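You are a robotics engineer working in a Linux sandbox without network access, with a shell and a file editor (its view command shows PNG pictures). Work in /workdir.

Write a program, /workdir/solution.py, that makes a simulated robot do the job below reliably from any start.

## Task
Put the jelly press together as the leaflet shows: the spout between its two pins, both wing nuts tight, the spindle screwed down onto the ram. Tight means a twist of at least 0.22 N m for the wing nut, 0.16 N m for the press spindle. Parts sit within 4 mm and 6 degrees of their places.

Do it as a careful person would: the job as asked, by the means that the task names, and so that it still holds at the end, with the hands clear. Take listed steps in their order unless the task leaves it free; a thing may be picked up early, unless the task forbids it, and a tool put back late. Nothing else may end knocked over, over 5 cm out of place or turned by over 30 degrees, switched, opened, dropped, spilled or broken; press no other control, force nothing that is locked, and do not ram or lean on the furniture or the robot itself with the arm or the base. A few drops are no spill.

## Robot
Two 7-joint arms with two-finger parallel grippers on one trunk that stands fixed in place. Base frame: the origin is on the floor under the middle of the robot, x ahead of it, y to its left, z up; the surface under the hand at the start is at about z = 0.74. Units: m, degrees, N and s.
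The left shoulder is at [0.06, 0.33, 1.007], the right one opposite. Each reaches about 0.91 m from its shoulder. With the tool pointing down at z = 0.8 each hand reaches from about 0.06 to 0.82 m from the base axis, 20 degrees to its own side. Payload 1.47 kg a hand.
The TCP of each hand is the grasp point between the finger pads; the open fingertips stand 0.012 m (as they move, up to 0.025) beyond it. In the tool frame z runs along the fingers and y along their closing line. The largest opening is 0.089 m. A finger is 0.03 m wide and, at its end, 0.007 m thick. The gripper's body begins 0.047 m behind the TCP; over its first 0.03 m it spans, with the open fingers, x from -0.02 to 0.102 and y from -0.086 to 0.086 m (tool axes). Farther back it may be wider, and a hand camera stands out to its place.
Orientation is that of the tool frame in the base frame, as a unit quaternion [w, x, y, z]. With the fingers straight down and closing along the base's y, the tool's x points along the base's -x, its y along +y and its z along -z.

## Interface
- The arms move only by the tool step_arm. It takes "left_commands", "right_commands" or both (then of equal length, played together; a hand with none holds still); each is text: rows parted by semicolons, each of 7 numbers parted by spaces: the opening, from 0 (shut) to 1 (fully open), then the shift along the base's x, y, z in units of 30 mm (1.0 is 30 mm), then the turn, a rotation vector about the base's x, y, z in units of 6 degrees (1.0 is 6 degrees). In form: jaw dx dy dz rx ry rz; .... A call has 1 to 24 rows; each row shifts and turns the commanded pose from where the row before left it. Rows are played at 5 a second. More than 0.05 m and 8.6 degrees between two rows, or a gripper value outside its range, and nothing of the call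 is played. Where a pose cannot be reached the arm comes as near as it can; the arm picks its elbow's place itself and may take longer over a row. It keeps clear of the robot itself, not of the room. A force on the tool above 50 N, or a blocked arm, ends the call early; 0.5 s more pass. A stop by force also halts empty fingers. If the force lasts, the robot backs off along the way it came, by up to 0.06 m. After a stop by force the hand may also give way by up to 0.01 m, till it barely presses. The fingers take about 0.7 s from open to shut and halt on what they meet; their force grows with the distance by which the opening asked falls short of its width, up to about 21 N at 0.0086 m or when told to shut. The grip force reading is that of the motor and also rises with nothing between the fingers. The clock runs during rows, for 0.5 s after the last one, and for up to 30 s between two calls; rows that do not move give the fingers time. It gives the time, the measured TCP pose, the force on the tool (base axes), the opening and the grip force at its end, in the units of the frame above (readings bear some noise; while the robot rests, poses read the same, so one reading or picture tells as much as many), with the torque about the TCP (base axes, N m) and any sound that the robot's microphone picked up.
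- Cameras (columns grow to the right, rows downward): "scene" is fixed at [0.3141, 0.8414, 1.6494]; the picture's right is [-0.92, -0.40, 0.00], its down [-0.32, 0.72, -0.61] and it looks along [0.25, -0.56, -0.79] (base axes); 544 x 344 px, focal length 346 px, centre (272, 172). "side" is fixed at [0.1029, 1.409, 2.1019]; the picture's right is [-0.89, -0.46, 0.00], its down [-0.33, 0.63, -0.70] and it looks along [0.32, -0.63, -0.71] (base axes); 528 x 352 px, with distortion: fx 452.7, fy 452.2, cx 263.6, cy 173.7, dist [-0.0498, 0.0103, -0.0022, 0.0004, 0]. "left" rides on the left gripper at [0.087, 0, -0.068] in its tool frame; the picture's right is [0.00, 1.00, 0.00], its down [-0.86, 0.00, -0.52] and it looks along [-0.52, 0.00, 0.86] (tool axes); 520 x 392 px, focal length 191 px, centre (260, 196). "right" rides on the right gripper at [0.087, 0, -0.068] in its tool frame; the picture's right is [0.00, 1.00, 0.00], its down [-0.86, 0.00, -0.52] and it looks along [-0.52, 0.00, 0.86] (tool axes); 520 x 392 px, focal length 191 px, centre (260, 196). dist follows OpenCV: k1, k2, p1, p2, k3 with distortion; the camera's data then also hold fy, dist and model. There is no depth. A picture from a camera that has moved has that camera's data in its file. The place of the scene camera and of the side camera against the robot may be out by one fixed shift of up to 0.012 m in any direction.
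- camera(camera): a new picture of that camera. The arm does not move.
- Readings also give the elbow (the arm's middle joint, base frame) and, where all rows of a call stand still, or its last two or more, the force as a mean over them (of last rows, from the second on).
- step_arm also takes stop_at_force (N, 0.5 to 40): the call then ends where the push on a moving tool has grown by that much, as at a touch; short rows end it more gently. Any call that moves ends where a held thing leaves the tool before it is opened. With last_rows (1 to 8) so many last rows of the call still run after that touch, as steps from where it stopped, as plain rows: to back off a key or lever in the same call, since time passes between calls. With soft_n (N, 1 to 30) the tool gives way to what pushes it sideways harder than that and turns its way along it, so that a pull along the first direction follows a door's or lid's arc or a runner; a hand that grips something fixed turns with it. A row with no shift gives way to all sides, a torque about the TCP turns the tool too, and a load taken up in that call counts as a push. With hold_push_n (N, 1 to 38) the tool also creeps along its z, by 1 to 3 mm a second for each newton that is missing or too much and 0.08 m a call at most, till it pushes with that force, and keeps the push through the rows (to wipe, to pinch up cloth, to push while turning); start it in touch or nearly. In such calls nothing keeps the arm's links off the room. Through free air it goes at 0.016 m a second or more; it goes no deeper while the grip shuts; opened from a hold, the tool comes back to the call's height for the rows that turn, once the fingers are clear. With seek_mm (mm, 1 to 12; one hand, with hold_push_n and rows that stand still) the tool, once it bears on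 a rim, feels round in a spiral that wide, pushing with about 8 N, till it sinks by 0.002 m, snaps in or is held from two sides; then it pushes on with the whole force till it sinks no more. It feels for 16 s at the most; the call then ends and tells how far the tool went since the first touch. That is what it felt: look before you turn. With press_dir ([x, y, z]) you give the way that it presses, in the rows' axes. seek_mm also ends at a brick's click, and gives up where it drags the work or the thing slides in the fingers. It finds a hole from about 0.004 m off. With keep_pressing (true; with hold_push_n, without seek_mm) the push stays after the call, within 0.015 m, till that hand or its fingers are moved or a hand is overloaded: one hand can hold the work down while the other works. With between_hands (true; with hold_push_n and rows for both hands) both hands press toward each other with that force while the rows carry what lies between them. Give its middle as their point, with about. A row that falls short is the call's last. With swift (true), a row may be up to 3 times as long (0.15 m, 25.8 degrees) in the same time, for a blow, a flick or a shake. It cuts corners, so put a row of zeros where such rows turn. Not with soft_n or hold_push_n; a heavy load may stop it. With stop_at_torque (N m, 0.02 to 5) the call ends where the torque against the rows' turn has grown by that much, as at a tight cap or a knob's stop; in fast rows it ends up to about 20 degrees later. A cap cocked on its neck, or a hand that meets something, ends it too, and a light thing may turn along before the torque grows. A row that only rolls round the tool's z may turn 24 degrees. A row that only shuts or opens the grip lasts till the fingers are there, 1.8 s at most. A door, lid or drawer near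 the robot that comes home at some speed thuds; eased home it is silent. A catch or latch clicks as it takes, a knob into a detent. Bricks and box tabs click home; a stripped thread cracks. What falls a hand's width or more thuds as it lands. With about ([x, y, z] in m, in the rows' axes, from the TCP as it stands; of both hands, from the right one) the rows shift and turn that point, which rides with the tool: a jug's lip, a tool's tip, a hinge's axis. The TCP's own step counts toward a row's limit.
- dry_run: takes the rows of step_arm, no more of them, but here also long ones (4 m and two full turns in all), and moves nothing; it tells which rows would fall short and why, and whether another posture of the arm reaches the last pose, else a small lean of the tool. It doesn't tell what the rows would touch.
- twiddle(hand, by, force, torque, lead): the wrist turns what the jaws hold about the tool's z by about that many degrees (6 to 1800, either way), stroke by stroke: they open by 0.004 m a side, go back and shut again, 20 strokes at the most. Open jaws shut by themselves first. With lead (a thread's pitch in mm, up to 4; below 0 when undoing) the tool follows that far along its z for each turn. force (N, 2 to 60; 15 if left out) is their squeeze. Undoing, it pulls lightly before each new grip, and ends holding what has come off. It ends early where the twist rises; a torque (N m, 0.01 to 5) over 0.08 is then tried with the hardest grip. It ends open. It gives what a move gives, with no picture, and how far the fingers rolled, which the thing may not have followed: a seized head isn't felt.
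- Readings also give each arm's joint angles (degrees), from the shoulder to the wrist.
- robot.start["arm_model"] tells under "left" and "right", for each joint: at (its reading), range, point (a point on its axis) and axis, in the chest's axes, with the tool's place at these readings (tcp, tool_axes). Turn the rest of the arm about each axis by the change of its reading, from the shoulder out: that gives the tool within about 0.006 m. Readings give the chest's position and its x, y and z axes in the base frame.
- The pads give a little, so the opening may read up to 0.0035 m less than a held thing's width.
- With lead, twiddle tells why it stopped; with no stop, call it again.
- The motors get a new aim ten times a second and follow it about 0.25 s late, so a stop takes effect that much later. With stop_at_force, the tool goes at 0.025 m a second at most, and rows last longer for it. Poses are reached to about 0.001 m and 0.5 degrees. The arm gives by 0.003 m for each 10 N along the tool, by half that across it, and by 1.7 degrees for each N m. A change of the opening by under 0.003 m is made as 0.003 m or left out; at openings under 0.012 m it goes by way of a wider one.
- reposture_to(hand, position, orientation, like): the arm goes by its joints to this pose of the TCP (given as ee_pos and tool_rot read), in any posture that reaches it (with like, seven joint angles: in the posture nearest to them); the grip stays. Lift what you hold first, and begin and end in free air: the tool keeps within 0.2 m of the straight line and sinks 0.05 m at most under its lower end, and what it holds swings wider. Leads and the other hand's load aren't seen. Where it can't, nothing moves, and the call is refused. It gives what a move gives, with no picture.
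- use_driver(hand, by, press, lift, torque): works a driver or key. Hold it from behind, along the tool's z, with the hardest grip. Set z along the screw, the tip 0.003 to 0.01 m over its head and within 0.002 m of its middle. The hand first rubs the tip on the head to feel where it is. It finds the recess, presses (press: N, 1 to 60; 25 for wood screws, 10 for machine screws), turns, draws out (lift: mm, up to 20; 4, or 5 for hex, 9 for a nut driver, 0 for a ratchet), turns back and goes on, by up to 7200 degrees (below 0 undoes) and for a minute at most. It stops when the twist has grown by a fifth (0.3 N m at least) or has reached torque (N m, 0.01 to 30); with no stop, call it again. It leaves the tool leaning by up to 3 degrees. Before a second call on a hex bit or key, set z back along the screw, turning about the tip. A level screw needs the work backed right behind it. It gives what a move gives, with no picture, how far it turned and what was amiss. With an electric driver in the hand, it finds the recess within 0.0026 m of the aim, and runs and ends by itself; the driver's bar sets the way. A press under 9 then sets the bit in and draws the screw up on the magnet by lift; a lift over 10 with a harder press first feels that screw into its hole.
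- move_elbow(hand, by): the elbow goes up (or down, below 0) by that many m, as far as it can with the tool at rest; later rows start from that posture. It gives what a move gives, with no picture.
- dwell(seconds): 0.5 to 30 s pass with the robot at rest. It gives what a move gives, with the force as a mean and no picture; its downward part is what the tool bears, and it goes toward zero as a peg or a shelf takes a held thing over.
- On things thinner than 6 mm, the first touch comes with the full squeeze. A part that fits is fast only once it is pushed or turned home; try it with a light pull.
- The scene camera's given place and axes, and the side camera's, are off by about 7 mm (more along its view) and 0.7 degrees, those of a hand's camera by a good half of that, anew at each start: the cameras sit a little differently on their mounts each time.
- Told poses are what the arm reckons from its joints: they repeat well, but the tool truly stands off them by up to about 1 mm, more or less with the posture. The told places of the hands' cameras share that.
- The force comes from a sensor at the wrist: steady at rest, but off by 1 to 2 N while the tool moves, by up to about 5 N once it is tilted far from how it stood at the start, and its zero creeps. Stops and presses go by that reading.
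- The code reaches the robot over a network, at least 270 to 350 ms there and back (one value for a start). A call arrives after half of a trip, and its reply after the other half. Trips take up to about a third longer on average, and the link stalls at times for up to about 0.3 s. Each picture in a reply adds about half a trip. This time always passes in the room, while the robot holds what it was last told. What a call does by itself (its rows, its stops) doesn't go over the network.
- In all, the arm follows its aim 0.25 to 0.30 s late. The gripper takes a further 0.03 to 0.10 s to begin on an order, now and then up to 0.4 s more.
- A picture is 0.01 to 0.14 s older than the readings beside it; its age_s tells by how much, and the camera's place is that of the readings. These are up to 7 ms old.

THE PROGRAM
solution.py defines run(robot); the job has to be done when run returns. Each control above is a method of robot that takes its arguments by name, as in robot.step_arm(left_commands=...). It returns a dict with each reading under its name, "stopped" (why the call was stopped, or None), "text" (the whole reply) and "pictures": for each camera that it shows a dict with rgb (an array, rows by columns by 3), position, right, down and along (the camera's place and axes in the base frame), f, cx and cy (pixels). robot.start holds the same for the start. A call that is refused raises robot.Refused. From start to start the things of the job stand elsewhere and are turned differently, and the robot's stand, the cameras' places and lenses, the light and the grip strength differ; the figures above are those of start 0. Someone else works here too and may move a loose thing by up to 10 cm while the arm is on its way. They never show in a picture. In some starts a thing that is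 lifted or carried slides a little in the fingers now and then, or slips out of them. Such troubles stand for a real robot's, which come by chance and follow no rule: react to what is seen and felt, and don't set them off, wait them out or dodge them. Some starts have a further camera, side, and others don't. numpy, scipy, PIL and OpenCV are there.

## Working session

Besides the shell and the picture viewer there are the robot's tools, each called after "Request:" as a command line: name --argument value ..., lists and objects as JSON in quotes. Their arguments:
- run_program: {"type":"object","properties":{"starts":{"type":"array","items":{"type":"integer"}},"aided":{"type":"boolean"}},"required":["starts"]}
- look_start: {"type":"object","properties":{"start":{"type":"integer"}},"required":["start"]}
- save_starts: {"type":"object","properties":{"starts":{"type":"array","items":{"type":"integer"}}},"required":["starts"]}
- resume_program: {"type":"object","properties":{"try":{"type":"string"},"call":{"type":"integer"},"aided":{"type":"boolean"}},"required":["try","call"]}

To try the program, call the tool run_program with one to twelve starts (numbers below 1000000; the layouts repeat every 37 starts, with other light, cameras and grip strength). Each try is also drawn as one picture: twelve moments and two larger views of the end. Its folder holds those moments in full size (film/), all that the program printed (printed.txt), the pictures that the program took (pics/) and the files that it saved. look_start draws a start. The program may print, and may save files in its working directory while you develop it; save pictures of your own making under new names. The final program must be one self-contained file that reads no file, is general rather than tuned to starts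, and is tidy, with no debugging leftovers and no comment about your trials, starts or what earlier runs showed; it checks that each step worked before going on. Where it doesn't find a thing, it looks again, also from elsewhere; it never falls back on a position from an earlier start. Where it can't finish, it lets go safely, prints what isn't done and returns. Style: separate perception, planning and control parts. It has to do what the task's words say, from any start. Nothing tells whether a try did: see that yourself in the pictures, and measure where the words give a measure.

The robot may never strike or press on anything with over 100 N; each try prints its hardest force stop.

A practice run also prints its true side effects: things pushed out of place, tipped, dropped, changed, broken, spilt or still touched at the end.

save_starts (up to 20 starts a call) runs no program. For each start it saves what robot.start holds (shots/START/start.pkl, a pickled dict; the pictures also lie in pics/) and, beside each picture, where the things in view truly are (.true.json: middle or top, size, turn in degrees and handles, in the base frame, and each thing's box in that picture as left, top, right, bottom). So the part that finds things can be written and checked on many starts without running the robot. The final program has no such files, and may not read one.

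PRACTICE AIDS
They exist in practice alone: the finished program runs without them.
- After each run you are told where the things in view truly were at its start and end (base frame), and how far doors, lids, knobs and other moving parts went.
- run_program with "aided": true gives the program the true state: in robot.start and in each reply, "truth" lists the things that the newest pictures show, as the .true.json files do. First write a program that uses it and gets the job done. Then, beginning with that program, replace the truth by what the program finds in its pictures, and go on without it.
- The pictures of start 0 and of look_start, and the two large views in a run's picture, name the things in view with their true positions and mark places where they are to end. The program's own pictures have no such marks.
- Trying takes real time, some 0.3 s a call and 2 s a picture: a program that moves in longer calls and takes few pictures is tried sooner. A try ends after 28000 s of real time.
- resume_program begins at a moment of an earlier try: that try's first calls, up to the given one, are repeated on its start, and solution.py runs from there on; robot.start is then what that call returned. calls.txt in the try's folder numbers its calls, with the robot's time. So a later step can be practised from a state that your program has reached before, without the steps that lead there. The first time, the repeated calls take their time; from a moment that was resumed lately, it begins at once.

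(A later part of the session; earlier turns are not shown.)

```bash
cd /workdir && cat src/e_search.py; cat off.py; cat t50.py
```

```text
# =============================================================================================
# Perception: searching for parts
# =============================================================================================

# How many there are of a kind; its paints; how many turns about its z leave it the same (0 if it
# is round); the turns in which it rests on a flat top; the least merit at which it is believed.
Kind = namedtuple("Kind", "count paints symmetry rests least")
UPRIGHT = np.zeros(3)
KINDS = {
    "stand": Kind(1, ("green",), 1, (UPRIGHT,), 0.25),
    "yoke": Kind(1, ("green",), 2, (UPRIGHT,), 0.25),
    "ring": Kind(1, ("grey", "black"), 9, (UPRIGHT,), 0.25),
    "rack": Kind(1, ("walnut",), 2, (UPRIGHT,), 0.25),
    "board": Kind(1, ("walnut",), 1, (UPRIGHT,), 0.25),
    "hoop": Kind(1, ("red",), 9, (UPRIGHT,), 0.25),
    "pan": Kind(1, ("white",), 1, (UPRIGHT,), 0.17),
    "stave": Kind(9, ("oak",), 2, (UPRIGHT, X * 90 * DEG, Y * 90 * DEG), 0.37),
    "ram": Kind(1, ("walnut", "oak"), 0, (UPRIGHT, X * 111 * DEG), 0.25),
    "spindle": Kind(1, ("black", "grey"), 6, (X * 90 * DEG,), 0.25),
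    "washer": Kind(2, ("white", "grey"), 0, (UPRIGHT,), 0.45),
    "nut": Kind(2, ("speck",), 2, (UPRIGHT, X * 98 * DEG), 0.36),
}
SPINDLE_SEAT = shift(95 * MM, 0, 11 * MM)     # in the frame of the board


def bears(thing):
    """Whether other things may lie on a thing."""
    return thing.kind in ("rack", "board") or (thing.fitted and thing.kind in ("stand", "pan", "ring"))


def resting(shape, vector):
    """The pose in which a turned body rests on z = 0 with its middle over the origin."""
    pose = turn(vector)
    x, y, _ = carry(pose, shape.middle)
    return shift(-x, -y, -carry(pose, shape.corners)[:, 2].min()) @ pose if norm(vector) else pose


def rests_of(thing):
    """The poses in which a thing rests on z = 0, each with the like side up that is nearest up."""
    count = KINDS[thing.kind].symmetry or 72
    return [max((resting(thing.shape, vector) @ turn(Z * 2 * np.pi * k / count)
                 for k in range(count)), key=lambda rest: rest[2, :3] @ thing.pose[2, :3])
            for vector in KINDS[thing.kind].rests]


def best_views(views, point, count):
    showing = [view for view in views if view.shows(point + 0.02 * np.array([X, Y, -X, -Y])).any()]
    return sorted(showing, key=lambda view: norm(view.eye - point))[:count]


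def evidence(views, images, masks, cells, levels, cell):
    """For a stack of level grids, the mean over the views of what they show at each cell."""
    sums = np.zeros((levels, *cells.shape[:2], 2), np.float32)
    for view, image, mask in zip(views, images, masks):
        pair = np.dstack([image, np.ones_like(image)]) * (mask == 0)[..., None]
        weight = (view.project(cells)[1] > 0.05) * (0.4 / norm(cells - view.eye)) ** 2
        weight = np.repeat(weight[..., None], 2, -1).astype(np.float32)
        lens = np.array([[view.focal, 0, view.centre[0]], [0, view.focal, view.centre[1]],
                         [0, 0, 1]]) @ view.pose[:3, :3].T
        for level in range(levels):
            plane = np.c_[cell * Y, cell * X, cells[0, 0] + level * cell * Z - view.eye]
            sums[level] += weight * cv2.warpPerspective(
                pair, lens @ plane, cells.shape[1::-1],
                flags=cv2.INTER_LINEAR | cv2.WARP_INVERSE_MAP)
    return sums[..., 0] / (sums[..., 1] + 0.3)


def probes_of(thing, cell):
    """Points just inside a thing's edges, which count for it, and beside it, which count against."""
    shape = thing.shape
    outward = unit(shape.edges.first + shape.edges.second)
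    inner, outer = (shape.edges.points + k * outward for k in (-0.6 * cell, 1.6 * cell))
    inner = carry(thing.pose, inner[shape.distance(inner) < 0.3 * MM])
    outer = carry(thing.pose, outer[shape.distance(outer) > cell])
    outer = outer[thing.entry(outer + 0.2 * Z, outer - 0.2 * Z) == 1]
    count = int(np.clip(shape.radius / MM * 1.5, 50, 200))
    inner, outer = (p[np.linspace(0, len(p) - 1, count).astype(int)] for p in (inner, outer))
    return np.vstack([inner, outer]), np.repeat([1, -0.7], count).astype(np.float32) / count


def likely_poses(kind, views, known, region):
    """Poses within a convex region at which the kind's paints fill its model, best first."""
    shape, (count, paints, symmetry, rests, _) = SHAPES[kind], KINDS[kind]
    cell = 4 * MM if shape.radius > 0.03 else 2.5 * MM
    cells = grid(region.min(0) - shape.radius - 0.04, region.max(0) + shape.radius + 0.04, cell)
    masked = [thing for thing in known if not bears(thing) or KINDS[thing.kind].paints[0] in paints]
    top = 0.02 + max(carry(resting(shape, vector), shape.corners)[:, 2].max() for vector in rests)
    images = (np.maximum(view.paint(paints), 0.3 * (kind != "nut") * (1 - view.paint(["table"])))
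              for view in views)
    volume = evidence(views, images, [view.covered(masked) | view.hand for view in views],
                      cells, int(top / cell) + 2, cell)
    inside = depth_inside(region, cells) > 0
    nearest = ndimage.distance_transform_edt((volume.max(0) < 0.35) | ~inside) * cell
    hollow = max(shape.distance(shape.middle[None])[0], 0)
    middles = np.argwhere(inside & (nearest < hollow + 3 * cell))
    if not len(middles):
        return []
    feet = cells[tuple(middles.T)]
    feet[:, 2] = ground_under(known, feet)
    strides = np.array(volume.strides)[[1, 2, 0]] // volume.itemsize
    starts = np.c_[middles, np.round((feet[:, 2] - TABLE) / cell)].astype(int) @ strides
    found = []
    for vector in rests:
        rest = resting(shape, vector)
        probes, weights = probes_of(Thing(kind, rest), cell)
        period = 2 * np.pi / (1 if norm(vector) else symmetry or np.inf)
        steps = max(1, int(np.ceil(period / min(20 * DEG, 1.6 * cell / shape.radius))))
        for k in range(steps):
            spin = turn(Z * period * k / steps)
            spots = np.round(carry(spin, probes) / cell).astype(int)
            spots[:, 2] = np.clip(spots[:, 2], 0, len(volume) - 1)
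            scores = sum(weight * volume.take(starts + offset, mode="clip")
                         for weight, offset in zip(weights, spots @ strides))
            for _ in range(count + 6):
                i = scores.argmax()
                if scores[i] < 0.08:
                    break
                found.append((scores[i], shift(*feet[i]) @ spin @ rest))
                scores[np.abs(middles - middles[i]).max(1) * cell < 0.016] = 0
    return [pose for _, pose in sorted(found, key=lambda pair: -pair[0])]


@lru_cache(maxsize=None)
def all_turns(kind, step=15 * DEG):
    """Rotations that cover every way in which a part may have come to lie."""
    turns, period = [], 2 * np.pi / (KINDS[kind].symmetry or np.inf)
    most_tilt = np.pi if norm(KINDS[kind].rests[-1]) else np.pi / 2
    for tilt in np.arange(0, most_tilt + step / 2, step):
        bearings, rolls = (max(1, round(arc / step)) for arc in (2 * np.pi * np.sin(tilt), period))
        turns += [turn(heading(2 * np.pi * i / bearings) * tilt) @ turn(Z * period * k / rolls)
                  for i in range(bearings) for k in range(rolls)]
    return np.array(turns)


def edge_maps(view, pixels, size, hidden, bins):
    """For some directions, how strong an edge runs across each near some pixels of a size."""
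    smooth = cv2.GaussianBlur(view.rgb, (0, 0), max(0.6, 0.25 * size))
    light = (0.15 + smooth.mean(-1, keepdims=True)) * 4 / max(1, 0.4 * size)
    dx, dy = (cv2.Sobel(smooth, cv2.CV_32F, k, 1 - k) / light for k in (1, 0))
    angles = np.arange(bins, dtype=np.float32) * np.float32(np.pi / bins)
    across = np.array([norm(np.cos(angle) * dx + np.sin(angle) * dy) for angle in angles])
    strength = np.maximum(across - np.roll(across, bins // 2, 0), 0) ** 2
    strength = np.where(hidden, np.float32(0.15), strength / (strength + np.float32(0.06)))
    return np.array([view.sample(cv2.GaussianBlur(each, (0, 0), 0.6 * size), pixels)
                     for each in strength])


def tumbled_poses(kind, views, known, centre, count, half=16, reach=8, bins=8):
    """Poses near a centre, turned any way, at which the model's edges best meet the pictures'."""
    shape, turns = SHAPES[kind], all_turns(kind)
    cell, side = shape.radius / (half - 2), 2 * half + 1
    some = np.linspace(0, len(shape.edges.points) - 1, 400).astype(int)
    edges = Edges(*(column[some] for column in shape.edges))
    points, along, first, second = (
        (vectors @ turns[:, :3, :3].transpose(0, 2, 1)).astype(np.float32)
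        for vectors in (edges.points - shape.middle, *edges[1:4]))
    offsets = box(*[range(-reach, reach + 1)] * 3) / MM
    offsets = cell * offsets[norm(offsets) < reach]
    scores = np.zeros((len(turns), len(offsets)), np.float32)
    for view in views:
        middle, slopes = view.project(centre)[0], view.slopes(centre[None])[0]
        size = cell * np.linalg.norm(slopes, 2)
        facing = [np.sum(n * (view.eye - centre - points), -1) > 0 for n in (first, second)]
        shown = np.nonzero((facing[0] != facing[1]) | (facing[0] & edges.sharp))
        spots = (view.project(centre + points[shown])[0] - middle) / size
        spots = np.clip(spots.round().astype(int) + half, 0, side - 1)
        way = along[shown] @ slopes.T
        way = np.round(np.arctan2(way[:, 0], -way[:, 1]) * bins / np.pi).astype(int) % bins
        templates = sparse.csr_matrix(
            (1 / np.bincount(shown[0])[shown[0]], (shown[0], (way * side + spots[:, 0]) * side + spots[:, 1])),
            (len(turns), bins * side ** 2), np.float32)
        span = (-half - reach, -half - reach), (half + reach + 1, half + reach + 1)
        before = [thing for thing in known if not bears(thing)
                  and norm(thing.middle - view.eye) < norm(centre - view.eye) - shape.radius]
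        maps = edge_maps(view, middle + size * grid(*span, 1)[..., :2], size,
                         view.covered(before) | view.hand, bins)
        windows = np.lib.stride_tricks.sliding_window_view(maps, (2 * reach + 1,) * 2, (1, 2))
        shifts = np.round(offsets @ slopes.T / size).astype(int) + reach
        scores += (templates @ windows.reshape(bins * side ** 2, -1))[:, shifts @ (2 * reach + 1, 1)]
    poses = []
    for i in np.argsort(-scores.max(1))[:20 * count]:
        pose = shift(*centre + offsets[scores[i].argmax()]) @ turns[i] @ shift(*-shape.middle)
        if len(poses) < count and all(apart(pose, other)[1] > 20 * DEG for other in poses):
            poses.append(pose)
    return poses


def paint_share(thing, views, others):
    """The share of the thing's expected surface that shows its paints."""
    faces, normals = (column[:300] for column in thing.shape.faces)
    points, normals = carry(thing.pose, faces), normals @ thing.pose[:3, :3].T
    marks = [np.zeros(3)]
    for view in views:
        front = points[np.sum(unit(view.eye - points) * normals, 1) > 0.3]
        shown = front[view.shows(front, [other for other in others if other is not thing])]
        marks.append(view.paint(KINDS[thing.kind].paints, view.project(shown)[0]))
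    return np.concatenate(marks).mean()


def exposure(thing, views, others):
    """The largest share of a thing that any one of the views would show."""
    points = carry(thing.pose, thing.shape.faces.points[:60])
    others = [other for other in others if other is not thing]
    return max((view.shows(points, others).mean() for view in views
                if norm(view.eye - thing.middle) < 0.35 + 6 * thing.shape.radius), default=0)


def merit(thing, views, others):
    return edge_support(thing, views, others)[0] * np.sqrt(paint_share(thing, views, others))


def pin_marks(stand, views, others):
    """How much the places of the stand's pins stand out from its plate in some pictures."""
    pins, marks = prism(PINS, 34, 39), [np.zeros(1)]
    points = np.array([carry(stand.pose @ turn(Z * angle * DEG), pins) for angle in (0, 6, -6)])
    for view in views:
        on, left, right = view.sample(view.rgb, view.project(points)[0], cv2.INTER_CUBIC)
        mark = np.minimum(norm(on - left), norm(on - right)) / (0.15 + (left + right).mean(-1) / 2)
        marks.append((mark / (mark + 0.3))[view.shows(points, others).all(0)])
    return np.concatenate(marks).mean()


def lying(thing):
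    return tilt_of(thing.pose) > 5 * DEG


def freedom(thing):
    """How a loose thing may be moved in a fit to pictures from several sides."""
    if lying(thing):
        return LOOSE
    return (FLAT if KINDS[thing.kind].symmetry else ROUND) + UPWARD * (thing.pose[2, 3] > TABLE + MM)


def hovering(thing, others):
    """How far a thing is believed to be over what lies under it."""
    cloud = thing.cloud[::max(1, len(thing.shape.cloud) // 600)]
    near = [other for other in others if other is not thing and other.kind != "clutter"
            and norm(other.middle - thing.middle) < other.shape.radius + thing.shape.radius + 0.2]
    starts, ends = cloud + 4 * MM * Z, cloud * (1, 1, 0) + (TABLE - 0.01) * Z
    shares = np.min([np.ones(len(cloud))] + [other.entry(starts, ends) for other in near], 0)
    gaps = np.minimum(shares * (starts - ends)[:, 2] - 4 * MM, cloud[:, 2] - TABLE)
    return gaps[shares > 0].min(initial=1)


def settle(thing, others):
    """Bring a tumbled thing into a rest that it is close to, and down on what is under it."""
    for rest in rests_of(thing):
        up = thing.pose[:3, :3] @ rest[2, :3]
        if up[2] > np.cos(min(2.5 * MM / thing.shape.radius, 6 * DEG)):
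            thing.pose = turned_about(thing.middle, np.cross(up, Z)) @ thing.pose
    gap = hovering(thing, others)
    if abs(gap) < 3.5 * MM:
        thing.pose = raised(thing.pose, -gap)


def set_down(thing):
    """The pose on the table into which a thing falls that is let go close to one of its rests."""
    rest = max(rests_of(thing), key=lambda rest: rest[2, :3] @ thing.pose[2, :3])
    return place(*thing.middle[:2], TABLE, yaw_of(thing.pose @ inverse(rest))) @ rest


def overlap(first, second):
    if norm(first.middle - second.middle) > first.shape.radius + second.shape.radius:
        return False
    points = carry(inverse(second.pose) @ first.pose, first.shape.faces.points[:60])
    near, share = (-1.5 * MM, 0.08) if bears(second) or second.fitted else (1.5 * MM, 0.25)
    return np.mean(second.shape.distance(points) < near) > share


def best_fit(rivals, views, others, spread=None, reaches=(4, 2.8, 2, 1.4, 1, 1)):
    """Of some rival beliefs, each fitted to the pictures, the one with most merit; and that."""
    for rival in rivals:
        fit([rival], [freedom(rival) if spread is None else spread], views, others, reaches)
    return max(((rival, merit(rival, views, others)) for rival in rivals), key=lambda pair: pair[1])


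def face_spout(pan, views, others):
    """Turn the pan the way round that its spout shows."""
    turns = [pan.moved(pan.pose @ turn(Z * angle * DEG)) for angle in range(20, 345, 5)]
    other, value = best_fit(sorted(turns, key=lambda rival: merit(rival, views, others))[-3:],
                            views, others, reaches=(2.8, 2, 1.4, 1, 1))
    same, usual = best_fit([pan.moved(pan.pose)], views, others, reaches=(2.8, 2, 1.4, 1, 1))
    note("SPOUT", usual, value, apart(other.pose, pan.pose)[1] / DEG)
    if value > usual + 0.02:
        pan.pose = other.pose


def polish(thing, views, others):
    """Refit a thing from nearby poses for as long as that helps; tell its merit."""
    symmetry, extent = KINDS[thing.kind].symmetry, norm(thing.shape.corners[:, :2]).max()
    slide, swing = min(0.012, extent / 4), min(0.012 / extent, 15 * DEG)
    moves = [shift(*way * slide) for way in (X, -X, Y, -Y)]
    if thing.shape.high[0] > 2 * thing.shape.high[1]:
        moves += [shift(2.2 * slide), shift(-2.2 * slide)]
    moves += [turn(Z * angle) for angle in (swing, -swing, np.pi)[:(0, 3, 2)[min(symmetry, 2)]]]
    views, others = best_views(views, thing.middle, 6), [o for o in others if o is not thing]
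    best, tried = -1, [np.eye(4)]
    for _ in range(1 if lying(thing) else 4):
        rival, value = best_fit([thing.moved(thing.pose @ move) for move in tried], views, others,
                                reaches=(2.8, 2, 1.4, 1, 1))
        if value < best + 0.01:
            break
        best, thing.pose, tried = value, rival.pose, moves
    return best


def identify(rivals, views, others, may_tumble):
    """What best explains the pictures round some rival beliefs, and its merit."""
    kind, least = rivals[0].kind, KINDS[rivals[0].kind].least
    views = best_views(views, rivals[0].middle, 6)
    best, value = best_fit(rivals, views, others)
    if 0.5 * least < value < 0.55:
        value = polish(best, views, others)
    if may_tumble and views and (lying(best) or value < least + 0.15):
        centre = best.middle if value > least else rivals[0].middle
        tumbled = [Thing(kind, pose) for pose in tumbled_poses(kind, views[:4], others, centre, 3)]
        other, more = best_fit(tumbled, views, others, LOOSE / 2, (2.8, 2.8, 2, 2, 1.4, 1.4, 1, 1))
        if more > value + 0.02 and abs(hovering(other, others)) < 6 * MM:
            best, value = other, more
    settle(best, others)
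    if kind == "pan" and value > 0.5 * least:
        face_spout(best, views, others)
    return best, value * min(1, exposure(best, views, others) / 0.6) ** 2


def search(kind, views, known, region, wanted, hints=(), may_tumble=True):
    """The likeliest further things of a kind, each fitted to the pictures, with their merits."""
    shape, least, found = SHAPES[kind], KINDS[kind].least, []
    poses = [*hints] + [board.pose @ SPINDLE_SEAT @ turn(Z * k * 30 * DEG) for board in known
                        for k in (0, 1) if (board.kind, kind) == ("board", "spindle")]
    poses += likely_poses(kind, views, known, region)
    distinct = (9 if KINDS[kind].symmetry == 9 else 25) * DEG
    for _ in range(wanted + len(hints) + (10 if shape.radius < 0.03 else 6)):
        if not poses or sum(value > least + 0.1 for _, value in found) >= wanted:
            break
        middle = carry(poses[0], shape.middle)
        near = [norm(carry(pose, shape.middle) - middle) < 0.02 for pose in poses]
        rivals = []
        for pose in itertools.compress(poses, near):
            if len(rivals) < 5 and all(apart(pose, other.pose)[1] > distinct for other in rivals):
                rivals.append(Thing(kind, pose))
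        others = known + [thing for thing, value in found if value > least]
        best, value = identify(rivals, views, others, may_tumble)
        poses = [pose for pose, gone in zip(poses, near)
                 if not gone and not (value > least and overlap(Thing(kind, pose), best))]
        twins = [pair for pair in found if pair[1] < value and overlap(best, pair[0])]
        if not any(overlap(best, other) for other in others if other not in dict(twins)):
            found = [pair for pair in found if pair not in twins] + [(best, value)]
    return sorted(found, key=lambda pair: -pair[1])
"""offline restore of a checkpoint"""
import os,sys
os.makedirs('/tmp/off',exist_ok=True); os.chdir('/tmp/off')
import glob
exec(''.join(open(f).read() for f in sorted(glob.glob('/workdir/src/*.py')))+open('/workdir/devtail.py').read())
def note(*a): print(" ".join("%.3f" % x if isinstance(x, float) else str(x) for x in a).replace("np.float64", "").replace("array", ""))
class Fake:
    Refused=Exception; start=None
def load(run,call):
    run=os.path.basename(sorted(glob.glob('/workdir/runs/%s*'%run))[0])
    return restore(Fake(),run,call)
def getview(run,c):
    d=sorted(glob.glob('/workdir/runs/%s*'%run))[0]; m=pickle.load(open(f'{d}/v_{c}.pkl','rb'))
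    L=Lens(); L.error=m['lens']; t=m['told']
    return View(dict(rgb=cv2.imdecode(m['png'],1)[...,::-1],f=m['focal'],cx=m['centre'][0]+.5,cy=m['centre'][1]+.5,right=t[:3,0],down=t[:3,1],along=t[:3,2],position=t[:3,3]),L,m['opening'])
def getviews(run,a,b):
    d=sorted(glob.glob('/workdir/runs/%s*'%run))[0]
    return [getview(run,c) for c in range(a,b+1) if os.path.exists(f'{d}/v_{c}.pkl')]
exec(open('/workdir/off.py').read())
j=load('042_start358',449); W=j.world; h,=W.every('hoop'); vs=getviews('045_start358',450,460); print(len(vs))
t=time.process_time(); print(W.refit_hoop(h,vs),h.middle,azimuth(h.pose[:3,2])/DEG,time.process_time()-t)
ring,=W.every('ring')
for s in W.every('stave'):
    out=unit((s.middle-ring.middle)*(1,1,0)); o=W.besides(s); a=merit(s,vs,o)
    r,v=best_fit([s.moved(turned_about(origin(s.pose),np.cross(out,Z)*k*DEG)@s.pose) for k in (0,2,4)],vs,o,LOOSE/10)
    note(azimuth(out)/DEG,a,v,tilt_of(r.pose)/DEG,(r.middle-s.middle)/MM,[round(merit(r,[x],o),2) for x in vs])
j.transfer=lambda take,seat: print("TRANSFER",take.hand,take.thing.kind,take.thing.middle,take.grip.width,origin(take.grip.pose),origin(seat.pose)) or setattr(j,'last',(take,seat))
j.relax=lambda arm: None
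t=time.process_time(); j.free(W.every('hoop')[0]); print(time.process_time()-t)
take,seat=j.last; take.thing.pose=seat.pose
t=time.process_time(); j.free(W.every('hoop')[0]); print(time.process_time()-t)
```

```bash
cd /workdir && cat src/c_fit.py
```

```text
# =============================================================================================
# Perception: pictures, and fitting part models to their edges
# =============================================================================================

CAMERA_ON_TOOL = np.array([[0.0, -0.8560, -0.5170, 0.0866],
                           [1.0, 0.0, 0.0, 0.0],
                           [0.0, -0.5170, 0.8560, -0.0674],
                           [0.0, 0.0, 0.0, 1.0]])

# How a pose may be off: each column is one likely shift and turn, in the base's axes.
FLAT = np.diag([0.02, 0.02, 0, 0, 0, 0.3])
ROUND = np.diag([0.02, 0.02, 0, 0, 0, 0])
LOOSE = np.diag([0.02, 0.02, 0.01, 0.2, 0.2, 0.3])
UPWARD = np.diag([0, 0, MM, 0, 0, 0])

# How a camera may be off, in its own axes, once its picture of the fingers is right.
MOUNT_SPREAD = np.diag([0.5 * MM, 0.5 * MM, 1.5 * MM] + [0.4 * DEG] * 3)
MOUNT_SPREAD[:3, 3:] = np.cross(carry(inverse(CAMERA_ON_TOOL), 0.005 * Z), 0.4 * DEG * np.eye(3)).T

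# How each paint looks against the table: the mean and spread of its brightness; then for redness
# and for yellowness the value at the table's brightness, its slope with brightness, its spread.
PALETTE = {
    "table": (0.0, 0.25, 0.0, -0.07, 0.018, -0.01, -0.22, 0.04),
    "green": (-0.55, 0.45, -0.29, 0.35, 0.11, -0.22, -0.29, 0.05),
    "white": (0.33, 0.22, -0.04, -0.07, 0.025, -0.27, -0.19, 0.045),
    "grey": (-0.6, 0.55, -0.09, 0.02, 0.04, -0.375, -0.04, 0.06),
    "black": (-1.8, 0.45, -0.09, 0.0, 0.035, -0.38, 0.0, 0.05),
    "oak": (-0.8, 0.48, 0.12, -0.12, 0.036, -0.025, -0.27, 0.056),
    "walnut": (-0.9, 0.42, 0.17, -0.13, 0.04, -0.2, -0.2, 0.06),
    "red": (-1.2, 0.53, 0.13, -0.515, 0.1, -0.14, -0.18, 0.08),
}


class Thing:
    """A part in the room: its kind, its model and where it is believed to be."""

    def __init__(self, kind, pose, shape=None):
        self.kind, self.pose = kind, pose
        self.shape = shape or SHAPES[kind]
        self.fitted = False

    @property
    def middle(self):
        return carry(self.pose, self.shape.middle)

    @property
    def cloud(self):
        return carry(self.pose, self.shape.cloud)

    def moved(self, pose):
        return Thing(self.kind, pose, self.shape)

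    def entry(self, starts, ends, grow=-0.3 * MM):
        """The share of each way, from start to end, after which it enters the thing; else 1."""
        starts = np.broadcast_to(starts, ends.shape)
        ways, offsets = ends - starts, self.middle - starts
        along = np.clip(np.sum(ways * offsets, 1) / np.sum(ways * ways, 1), 0, 1)
        near = norm(ways * along[:, None] - offsets) < self.shape.radius + abs(grow)
        shares = np.ones(len(ends))
        if near.any():
            back = inverse(self.pose)
            shares[near] = self.shape.entry(carry(back, starts[near]), carry(back, ends[near]), grow)
        return shares


def ground_under(things, points, top=TABLE + 0.06):
    """The height of what lies under each point, from a given height down."""
    ends = points * (1, 1, 0) + TABLE * Z
    shares = [thing.entry(ends + (top - TABLE) * Z, ends, 0) for thing in things]
    return top + (TABLE - top) * np.min([np.ones(len(points))] + shares, 0)


class Lens:
    """How a hand's camera truly sits against its told place."""

    def __init__(self):
        self.error, self.hands = np.eye(4), {}


class View:
    """One picture from a hand's camera."""

    def __init__(self, picture, lens, opening):
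        self.rgb = np.asarray(picture["rgb"], np.float32) / 255
        self.lens, self.opening = lens, opening
        self.focal = picture["f"]
        self.centre = np.array([picture["cx"], picture["cy"]]) - 0.5
        self.told = np.eye(4)
        self.told[:3] = np.array([picture[k] for k in ("right", "down", "along", "position")]).T
        left, _, right = np.linalg.svd(self.told[:3, :3])
        self.told[:3, :3] = left @ right

    @property
    def tool(self):
        return self.told @ inverse(CAMERA_ON_TOOL)

    @property
    def pose(self):
        return self.told @ self.lens.error

    @property
    def eye(self):
        return origin(self.pose)

    def project(self, points):
        """Pixel places and depths of points."""
        local = carry(inverse(self.pose), points)
        depth = np.maximum(local[..., 2], 1e-3)
        return self.centre + self.focal * local[..., :2] / depth[..., None], depth

    def slopes(self, points):
        """How the pixel places of points change as these move: one 2 x 3 matrix for each."""
        pixels, depth = self.project(points)
        axes = self.pose[:3, :3].T
        return ((self.focal * axes[:2] - (pixels - self.centre)[..., None] * axes[2])
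                / depth[:, None, None])

    def at_height(self, pixels, z):
        """Where the rays through pixels meet a level plane."""
        flat = (np.asarray(pixels, float) - self.centre) / self.focal
        rays = np.concatenate([flat, np.ones_like(flat[..., :1])], -1) @ self.pose[:3, :3].T
        return self.eye + rays * ((z - self.eye[2]) / np.minimum(rays[..., 2], -1e-3))[..., None]

    def sample(self, image, pixels, how=cv2.INTER_LINEAR):
        grid = np.asarray(pixels, np.float32)
        flat = grid.reshape(-1, 2)
        padded = np.zeros((-(-len(flat) // 512) * 512 + 512, 2), np.float32)
        padded[:len(flat)] = flat
        values = cv2.remap(image, padded.reshape(-1, 512, 2), None, how,
                           borderMode=cv2.BORDER_REPLICATE)
        return values.reshape(-1, *image.shape[2:])[:len(flat)].reshape(
            grid.shape[:-1] + image.shape[2:])

    def silhouette(self, solids, pose):
        mask = np.zeros(self.rgb.shape[:2], np.uint8)
        pixels, depth = self.project(carry(pose, np.vstack(solids)))
        pixels = np.c_[(pixels * 8).round(), depth > 0.01].astype(np.int32)
        for corners in np.split(pixels, np.cumsum([len(s) for s in solids[:-1]])):
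            corners = corners[corners[:, 2] > 0, :2]
            if len(corners) > 2:
                cv2.fillConvexPoly(mask, cv2.convexHull(corners), 1, shift=3)
        return mask

    def covered(self, things, margin=1):
        """The pixels that things cover, with a margin in pixels."""
        mask = np.zeros(self.rgb.shape[:2], np.uint8)
        for thing in things:
            mask |= self.silhouette(thing.shape.solids, thing.pose)
        return cv2.dilate(mask, np.ones((2 * margin + 1,) * 2, np.uint8))

    @property
    def hand(self):
        """The pixels that the camera's own gripper covers."""
        shape = gripper(self.opening)
        if shape not in self.lens.hands:
            mask = self.silhouette(shape.solids[:11], self.tool)
            self.lens.hands[shape] = cv2.dilate(mask, np.ones((9, 9), np.uint8))
        return self.lens.hands[shape]

    def tones(self):
        """Each pixel's brightness, redness and yellowness, as logarithms, against the table's."""
        red, green, blue = np.log(cv2.GaussianBlur(self.rgb, (3, 3), 0.6) + 0.03).transpose(2, 0, 1)
        tones = np.dstack([(red + green + blue) / 3, red - green, green - blue])
        some = tones[::3, ::3][self.hand[::3, ::3] == 0]
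        table = np.array([-0.5, 0.09, 0.41])
        for spread in ((0.6, 0.13, 0.17), (0.5, 0.07, 0.1), (0.5, 0.05, 0.08)):
            alike = some[norm((some - table) / spread) < 1]
            if len(alike) > 100:
                table = np.median(alike, 0)
        return (tones - table).astype(np.float32)

    @cached_property
    def paints(self):
        """For each paint, how likely each pixel is to show it; a speck is unlike its surround."""
        light, red, yellow = self.tones().transpose(2, 0, 1)
        noise = 1 + 0.5 * np.minimum(light, 0) ** 2
        odds = {}
        for name, (mean, spread, *lines) in PALETTE.items():
            square = ((light - mean) / spread) ** 2
            for tone, (at, slope, width) in zip((red, yellow), (lines[:3], lines[3:])):
                square += ((tone - at - slope * light) / (width * noise)) ** 2
            odds[name] = (1 + square / 8) ** -5.5 / (spread * lines[2] * lines[5] * noise ** 2)
        total = sum(odds.values()) + 2
        paints = {name: value / total for name, value in odds.items()}
        surround = cv2.medianBlur((self.rgb * 255).astype(np.uint8), 41) / np.float32(255)
        contrast = np.log((cv2.GaussianBlur(self.rgb, (3, 3), 0.6) + 0.1) / (surround + 0.1))
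        paints["speck"] = 1 - np.exp(-np.sum(contrast ** 2, -1) / np.float32(0.12))
        return {name: (255 * share).astype(np.uint8) for name, share in paints.items()}

    def paint(self, names, pixels=None):
        """How likely some pixels, or all, are to show any of the named paints."""
        return sum(self.paints[name] if pixels is None else self.sample(self.paints[name], pixels)
                   for name in names) / np.float32(255)

    def imagined(self, tool):
        """The same camera at another pose of the tool, to tell what it would show."""
        other = copy.copy(self)
        other.told = tool @ CAMERA_ON_TOOL
        return other

    def shows(self, points, others=()):
        """Which points lie in the picture, clear of the gripper and of other things."""
        pixels, depth = self.project(points)
        limit = np.array(self.rgb.shape[1::-1]) - 5
        seen = (depth > 0.03) & np.all((pixels > 4) & (pixels < limit), -1)
        seen &= self.sample(self.hand, pixels, cv2.INTER_NEAREST) == 0
        for other in others:
            seen[seen] = other.entry(self.eye, points[seen]) == 1
        return seen


def visible_edges(view, thing, others):
    """Indices of the thing's edge points that should show in the view."""
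    index = thing.shape.outline(carry(inverse(thing.pose), view.eye))
    points = carry(thing.pose, thing.shape.edges.points[index])
    return index[view.shows(points, [o for o in others if o is not thing])]


def edge_normals(view, thing, index):
    """Edge points in the room, their pixel places, picture normals and the normals' slopes."""
    points = carry(thing.pose, thing.shape.edges.points[index])
    slopes = view.slopes(points)
    tangent = np.einsum("nij,nj->ni", slopes, thing.shape.edges.along[index] @ thing.pose[:3, :3].T)
    normal = unit(tangent[:, ::-1] * (1, -1))
    return points, view.project(points)[0], normal, np.einsum("ni,nij->nj", normal, slopes)


def find_edges(view, pixels, normal, reach):
    """Offset and contrast of the likeliest picture edge across each expected one."""
    steps = np.arange(-np.ceil(2 * reach) - 2, np.ceil(2 * reach) + 2.1, 0.5)
    line = pixels[:, None] + steps[:, None] * normal[:, None]
    side = (normal[:, ::-1] * (1, -1))[:, None]
    colours = sum(view.sample(view.rgb, line + k * side, cv2.INTER_CUBIC) for k in (-1, 0, 1)) / 3
    light = 0.15 + (colours[:, 3:] + colours[:, :-3]).mean(-1) / 2
    contrast = norm(colours[:, 3:] - colours[:, :-3])
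    steps = steps[:-3] + 0.75
    before, here, after = contrast[:, :-2], contrast[:, 1:-1], contrast[:, 2:]
    relative = here / light[:, 1:-1]
    merit = np.where((here >= before) & (here > after),
                     relative / (relative + 0.4) * np.exp(-0.5 * (steps[1:-1] / reach) ** 2), 0)
    best = np.arange(len(pixels)), merit.argmax(1)
    bend = np.minimum((before - 2 * here + after)[best], -1e-6)
    offset = steps[1:-1][best[1]] + np.clip(0.25 * (before - after)[best] / bend, -0.25, 0.25)
    return offset, np.where(merit[best] > 0, relative[best], 0)


def aim_lens(views):
    """Shift the lens of some pictures with open jaws till the fingers show where they are."""
    view, fingers = views[0], Thing("fingers", views[0].tool, open_fingertips())
    light = np.percentile([each.rgb.mean(-1) for each in views], 75, 0)
    light = np.clip(3 * light / np.median(light) - 1, 0, 1).astype(np.float32)
    edges = fingers.shape.edges
    first, second = (np.sum(normals * (origin(CAMERA_ON_TOOL) - edges.points), 1) > 0
                     for normals in (edges.first, edges.second))
    rim = np.flatnonzero((first != second) & (edges.points[:, 2] > -0.02))
    for step, count, blur in ((3, 6, 4), (1, 3, 1.5), (0.3, 3, 1), (0.1, 3, 1)):
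        shifts = box(*[step * np.arange(-count, count + 1)] * 3)
        points, _, normal, _ = edge_normals(view, fingers, rim)
        pixels = view.project(points - shifts[:, None] @ view.pose[:3, :3].T)[0]
        outer, inner = (view.sample(cv2.GaussianBlur(light, (0, 0), blur), pixels + side * normal)
                        for side in (blur, -blur))
        view.lens.error = view.lens.error @ shift(*shifts[np.abs(outer - inner).sum(1).argmax()])
    view.lens.hands.clear()


def twist_rows(slopes, points, centre):
    return np.hstack([slopes, np.cross(points - centre, slopes)])


def twisted(pose, step, centre):
    return shift(*step[:3]) @ turned_about(centre, step[3:]) @ pose


def fit(things, spreads, views, others=(), reaches=(4, 2.8, 2, 1.4, 1, 1), lenses=()):
    """Move things, and any given lenses, until their edges lie on those in the pictures.

    Each round looks for edges within one of the reaches, in pixels.
    """
    spread = block_diag(*spreads, *[MOUNT_SPREAD] * len(lenses))
    total, shown = np.zeros(len(spread)), {}
    for count, reach in enumerate(reaches):
        matrix, vector = np.zeros((len(spread),) * 2), np.zeros(len(spread))
        for (i, thing), view in itertools.product(enumerate(things), views):
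            if count % 3 == 0:
                shown[i, view] = visible_edges(view, thing, {*things, *others})
            if len(shown[i, view]) < 4:
                continue
            points, pixels, normal, slopes = edge_normals(view, thing, shown[i, view])
            offset, contrast = find_edges(view, pixels, normal, reach)
            weight = (contrast ** 2 / (contrast ** 2 + 0.05)
                      / (1 + (offset / (0.6 * reach)) ** 2) ** 2 / reach ** 2)
            rows = np.zeros((len(points), len(spread)))
            rows[:, 6 * i:6 * i + 6] = twist_rows(slopes, points, thing.middle)
            if view.lens in lenses:
                k = 6 * (len(things) + lenses.index(view.lens))
                rows[:, k:k + 6] = -twist_rows(slopes @ view.pose[:3, :3],
                                               carry(inverse(view.pose), points), 0)
            matrix += rows.T @ (rows * weight[:, None])
            vector += rows.T @ (offset * weight)
        step = np.linalg.solve(spread.T @ matrix @ spread + np.eye(len(spread)),
                               spread.T @ vector - total)
        total += step
        moves = (spread @ step).reshape(-1, 6)
        for thing, move in zip(things, moves):
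            thing.pose = twisted(thing.pose, move, thing.middle)
        for lens, move in zip(lenses, moves[len(things):]):
            lens.error = lens.error @ twisted(np.eye(4), move, np.zeros(3))


def hinge(thing, point, vector):
    """The shift and turn of a thing's middle as it turns a little about a point."""
    return np.r_[np.cross(vector, thing.middle - point), vector]


def play_in_hand(thing, tool):
    """How a held thing may be off: it slides down; a wide one also sags and skews on the pads."""
    pads, axes = carry(tool, 0.018 * Z), tool[:3, :3].T
    sag = np.cross(thing.middle - pads, -Z) * 1.5 * DEG / 0.06
    if thing.kind == "spindle":
        sag = axes[1] * 1.5 * DEG
    skew = DEG * (1.0 if thing.shape.radius > 0.06 else 0.05)
    upright = unit(Z - axes[1] * axes[1, 2])
    return np.array([np.r_[Z * MM, 0, 0, 0], hinge(thing, pads, sag),
                     np.r_[axes[0] * (0.1 * MM + 0.05 * skew), 0, 0, 0],
                     np.r_[axes[1] * (0.05 * MM + 0.02 * skew), 0, 0, 0],
                     hinge(thing, pads, axes[1] * skew), hinge(thing, pads, upright * skew)]).T


def edge_support(thing, views, others=()):
    """The share of the thing's expected edges that the pictures confirm, and their number."""
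    marks = [np.zeros(0)]
    for view in views:
        index = visible_edges(view, thing, others)
        if len(index):
            _, pixels, normal, _ = edge_normals(view, thing, index)
            offset, contrast = find_edges(view, pixels, normal, 1.0)
            marks.append(contrast ** 2 / (contrast ** 2 + 0.03) * np.exp(-(offset / 1.0) ** 2))
    marks = np.concatenate(marks)
    return marks.sum() / (len(marks) + 5), len(marks)


def find_disc(view, guess, radius, reach):
    """The middle of the plainest and clearest level disc within some reach of a guess."""
    offsets = reach / 20 * box(range(-20, 21), range(-20, 21), (0,)) / MM
    spots = guess + offsets[norm(offsets) < reach]
    middle, inner, outer = (
        view.sample(view.rgb, view.project(spots[:, None] + circle(share * radius))[0],
                    cv2.INTER_CUBIC) for share in (0, 0.73, 1.33))
    face = (middle + inner).mean(1, keepdims=True) / 2
    rim, blots = (norm(inner - other) / (0.15 + face.mean(-1)) for other in (outer, face))
    scores = np.mean(rim / (rim + 0.25) - blots / (blots + 0.25), 1)
    return spots[np.argmax(scores - 0.07 * (norm(spots - guess) / reach) ** 2)]
```

```bash
cd /workdir && cat src/a_geometry.py | sed -n 1,135p; ls runs/054_start402/v_4[4-9]*.pkl | xargs -n1 basename | tr '\n' ' '; ./lg.sh 054_start402 436 470 170 | grep -v "   \. " | head -40
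```

```text
"""Assemble the jelly press in the order of its leaflet.

The file has five parts: geometry (poses and part models), perception (finding the parts in
pictures), planning (reach, clearance, choice of grips), control (arm motions and touches) and
the job itself. Lengths are in metres and angles in radians unless a name says otherwise.
"""
import contextlib
import copy
import heapq
import itertools
from collections import namedtuple
from functools import cached_property, lru_cache

import cv2
import numpy as np
from scipy import ndimage, sparse
from scipy.linalg import block_diag
from scipy.spatial import ConvexHull, cKDTree

# =============================================================================================
# Geometry
# =============================================================================================

MM = 0.001
DEG = np.pi / 180
TABLE = 0.74
X, Y, Z = np.eye(3)
HANDS = ("left", "right")


def norm(v):
    return np.linalg.norm(v, axis=-1)


def unit(v):
    v = np.asarray(v, float)
    return v / np.maximum(norm(v), 1e-12)[..., None]


def wrap(angle, period=2 * np.pi):
    return (angle + period / 2) % period - period / 2


def heading(angle):
    return np.array([np.cos(angle), np.sin(angle), 0.0])


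def azimuth(v):
    return np.arctan2(v[1], v[0])


def turn(vector):
    """The pose that turns by a rotation vector."""
    pose = np.eye(4)
    pose[:3, :3] = cv2.Rodrigues(np.asarray(vector, float))[0]
    return pose


def turn_vector(pose):
    r = pose[:3, :3]
    axis = np.array([r[2, 1] - r[1, 2], r[0, 2] - r[2, 0], r[1, 0] - r[0, 1]]) / 2
    sine, cosine = norm(axis), (np.trace(r) - 1) / 2
    if sine < 1e-3 and cosine < 0:
        return cv2.Rodrigues(np.ascontiguousarray(r))[0].ravel()
    return axis * (np.arctan2(sine, cosine) / sine if sine > 1e-9 else 1.0)


def shift(x=0.0, y=0.0, z=0.0):
    pose = np.eye(4)
    pose[:3, 3] = x, y, z
    return pose


def place(x, y, z, yaw=0.0):
    return shift(x, y, z) @ turn(Z * yaw)


def inverse(pose):
    out = np.eye(4)
    out[:3, :3] = pose[:3, :3].T
    out[:3, 3] = -pose[:3, :3].T @ pose[:3, 3]
    return out


def carry(pose, points):
    return np.asarray(points) @ pose[:3, :3].T + pose[:3, 3]


def origin(pose):
    return pose[:3, 3]


def yaw_of(pose):
    return azimuth(pose[:3, 0])


def tilt_of(pose):
    return np.arccos(np.clip(pose[2, 2], -1, 1))


def turned_about(point, vector):
    """The motion that turns by a rotation vector about a point."""
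    return shift(*point) @ turn(vector) @ shift(*-np.asarray(point))


def apart(first, second):
    """The distance and the angle between two poses."""
    return norm(origin(first) - origin(second)), norm(turn_vector(inverse(first) @ second))


def raised(pose, height):
    return shift(z=height) @ pose


def polygon(apothem, sides, first_side=0.0):
    angles = first_side + (np.arange(sides) - 0.5) * 2 * np.pi / sides
    return apothem / np.cos(np.pi / sides) * np.c_[np.cos(angles), np.sin(angles)]


def circle(radius, count=16):
    return radius * np.array([heading(2 * np.pi * k / count) for k in range(count)])


def prism(outline, low, high):
    """Corners of an upright prism; this and the next three helpers take millimetres."""
    return MM * np.array([(x, y, z) for z in (low, high) for x, y in outline], float)


def box(xs, ys, zs):
    return MM * np.array(list(itertools.product(xs, ys, zs)), float)


def lathe(*profile, sides=24, at=(0, 0)):
    """Corners of a round body given as (radius, height) pairs."""
    rim = polygon(2 / (1 + 1 / np.cos(np.pi / sides)), sides)
v_440.pkl v_445.pkl v_45.pkl v_450.pkl v_454.pkl v_457.pkl v_459.pkl v_461.pkl v_466.pkl v_469.pkl v_47.pkl v_474.pkl v_476.pkl v_479.pkl v_482.pkl v_488.pkl v_49.pkl v_491.pkl v_497.pkl v_499.pkl [436] . l 2x[19.1 -28.1 0.6 -0.1 0.1 0. ] p [746.9 -41.5 1080.4] F [0.5, 0.1, 0.6] T [0.02, 0.09, -0.07] w28.8 g0 
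[437] confirm hoop 0.680 [-0.161 -0.143 0. ] 0.680 [-0.24 -0.152 0. ] [-0. -0. -0.247]
[438] . l 3x[1. 0.3 0. 0. 0.2 0.1] p [748.4 -41.2 1080.9] F [0.4, -0.4, 0.0] T [0.03, 0.05, -0.05] w28.8 g0 
[439] . l 16x[-0.5 0. -285.1 -0.2 -0.2 -0.4] {'stop_at_force': 10} p [747.4 -40.7 795.4] F [0.1, -0.1, 0.6] T [0.06, 0.06, -0.05] w28.8 g0 
[440] confirm hoop 0.580 [-0.384 0.297 0. ] 0.580 [-0.436 0.373 0. ] [-0. -0. -0.26]
[441] . l 3x[0.2 0.4 -3.5 0.1 0.3 0. ] p [747.8 -40.5 791.6] F [-0.1, -0.2, 0.5] T [0.07, 0.03, -0.01] w28.8 g0 
[442] . l 5x[-0.2 0.2 -14.5 0.4 -0.2 -0. ] {'stop_at_force': 4} p [747.9 -40.3 777.7] F [0.4, -0.3, 0.7] T [0.08, 0.1, -0.05] w28.8 g0 
[443] . l 3x[0. 0. 0. 0. 0. 0.] p [747.9 -40.4 777.7] F [0.3, -0.3, 0.5] T [0.02, 0.14, -0.06] w6.7 g22 
[444] . l 9x[0. 0. 30. 0. 0. 0.] {'stop_at_force': 8} p [747.3 -40.1 807.2] F [0.0, -0.2, -0.9] T [-0.01, 0.03, -0.02] w6.7 g22 
[445] inhand hoop 0.320 0.830 [-2.5 -0.3 -0.8] [2. -0.2 -1. ] MOVED
[446] . l 22x[-92. 194.8 185.9 -1.2 5.5 -63.2] p [655.4 154.8 993.4] F [0.5, 0.1, -0.6] T [0.04, 0.12, -0.05] w6.7 g22 
[447] . l 6x[-65.8 139.1 -0.3 -0.2 0.3 0.2] p [589.5 292.5 993.6] F [0.2, -0.4, 0.4] T [0.08, 0.05, -0.05] w0.0 g18 stopped in row 6 (left hand): the held thing left the 
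[447] LOST the hoop slipped out of the fingers
[447] CHECKPOINT ['hoop']
[448] . l 19x[0. 0. 40. 56. 21.3 94.9] p [588.7 293.1 1034.1] F [0.3, -0.1, 0.5] T [0.06, 0.06, -0.01] w0.0 g18 
[449] . l 16x[59.3 -45.1 28. -0.1 0.1 -85.8] p [647.9 248.3 1062.1] F [0.2, -0.6, 0.2] T [0.1, 0.06, -0.01] w88.8 g0 
[451] . l 3x[0. 0. 0. 0. 0. 0.] p [647.8 248.3 1062.2] F [0.1, -0.4, 0.3] T [0.08, 0.04, -0.01] w88.8 g0 
[452] . l reposture_to {'position': [0.6478, 0.2483, 1.0622], 'orientation': [0.001, 0.708, -0.706, 0.001], 'like': [7.8401452119452495, 25.014778577983463, 0.0, 68.08818
[452] relaxed left [7. 25. 0. 68. 0. 87. -82.]
[453] . l 12x[-18.1 11.1 -0.4 0.2 -0.3 -65.2] p [629.7 259.3 1061.9] F [0.1, 0.0, 0.0] T [0.03, 0.04, -0.01] w88.8 g0 
[455] . l 22x[11.5 18.3 0.2 -0. 0.5 156. ] p [640.8 278.1 1061.9] F [0.1, 0.1, 0.1] T [0.01, 0.03, -0.01] w88.8 g0 
[456] . l 14x[6.9 9.9 0.2 0.3 -0. 88.7] p [647. 288.1 1062. ] F [0.0, -0.1, 0.1] T [0.04, 0.03, -0.01] w88.8 g0 
[458] . l 15x[20.7 -20.2 -0.3 -0.1 -0.2 -89.7] p [666.5 267.9 1062.3] F [0.4, -0.4, 0.0] T [0.08, 0.09, -0.01] w88.8 g0 
[459] hoop 0.199 [-1.288 -0.141 55.89 ] 7.738
[459] TAKE left stave [0.593 0.266 0.828] tilt 0 lean 0 width 0.012 opening 0.034
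[460] . l 15x[-73.9 -2.7 0. -0.2 0. 92.2] p [593. 265.2 1061.9] F [0.4, -0.5, 0.2] T [0.11, 0.07, -0.01] w33.6 g0 
[461] confirm stave 0.270 [0.362 -0.031 0. ] 0.260 [0.519 -0.357 0.004] [0. 0. -0.313]
[462] . l 3x[0.3 0.5 0. 0.2 0.3 0.1] p [593.5 266.3 1061.8] F [0.2, -0.4, 0.1] T [0.09, 0.06, -0.01] w33.6 g0 
[463] . l 9x[-0.2 -0.6 -150. 0. -0.2 -0.5] {'stop_at_force': 10} p [594.8 260.8 920.9] F [-0.2, 0.2, 0.7] T [-0.01, 0.01, -0.01] w33.6 g0 stopped in row 9 (left hand): th
[463] LOST the left arm did not arrive (stopped in row 9 (left hand): the force on the tool changed by as much as was asked; the commanded pose now lies on the row's line
[463] CHECKPOINT ['stave']
[463] TAKE left stave [0.594 0.266 0.828] tilt 0 lean 0 width 0.006 opening 0.028
[464] . l 22x[-1.3 4.2 0. 1. -0.1 -157.1] p [593. 265.1 921.1] F [0.2, -0.6, 0.4] T [0.13, 0.05, 0.0] w27.5 g0 
[465] . l 4x[0.3 0.6 -0.2 -0. 0.2 -22.3] p [593.3 266.2 921.2] F [0.6, -0.4, 0.1] T [0.08, 0.11, -0.01] w27.5 g0 
[466] confirm stave 0.270 [-0.253 0.11 0. ] 0.270 [-0.084 1.255 -0.09 ] [0. 0. -2.437]
[467] . l 3x[-0.4 0.1 0. -0.1 0. -0.5] p [593.3 265.9 921.2] F [0.5, -0.3, 0.4] T [0.08, 0.09, -0.01] w27.5 g0 
[468] . l 2x[-0.4 0.4 -9.2 -0.2 -0. -0.2] {'stop_at_force': 10} p [592.3 266.4 911.9] F [0.2, -0.3, 0.6] T [0.07, 0.04, 0.0] w27.5 g0 
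[469] confirm stave 0.280 [-0.037 0.128 0. ] 0.290 [-0.055 0.755 -0.03 ] [0. 0. -0.122]
[470] . l 3x[0.4 -0.8 -3.7 0.4 -0.1 0.5] p [592. 266. 908.3] F [0.1, 0.7, 1.0] T [0.09, 0.07, 0.01] w27.5 g0 
```

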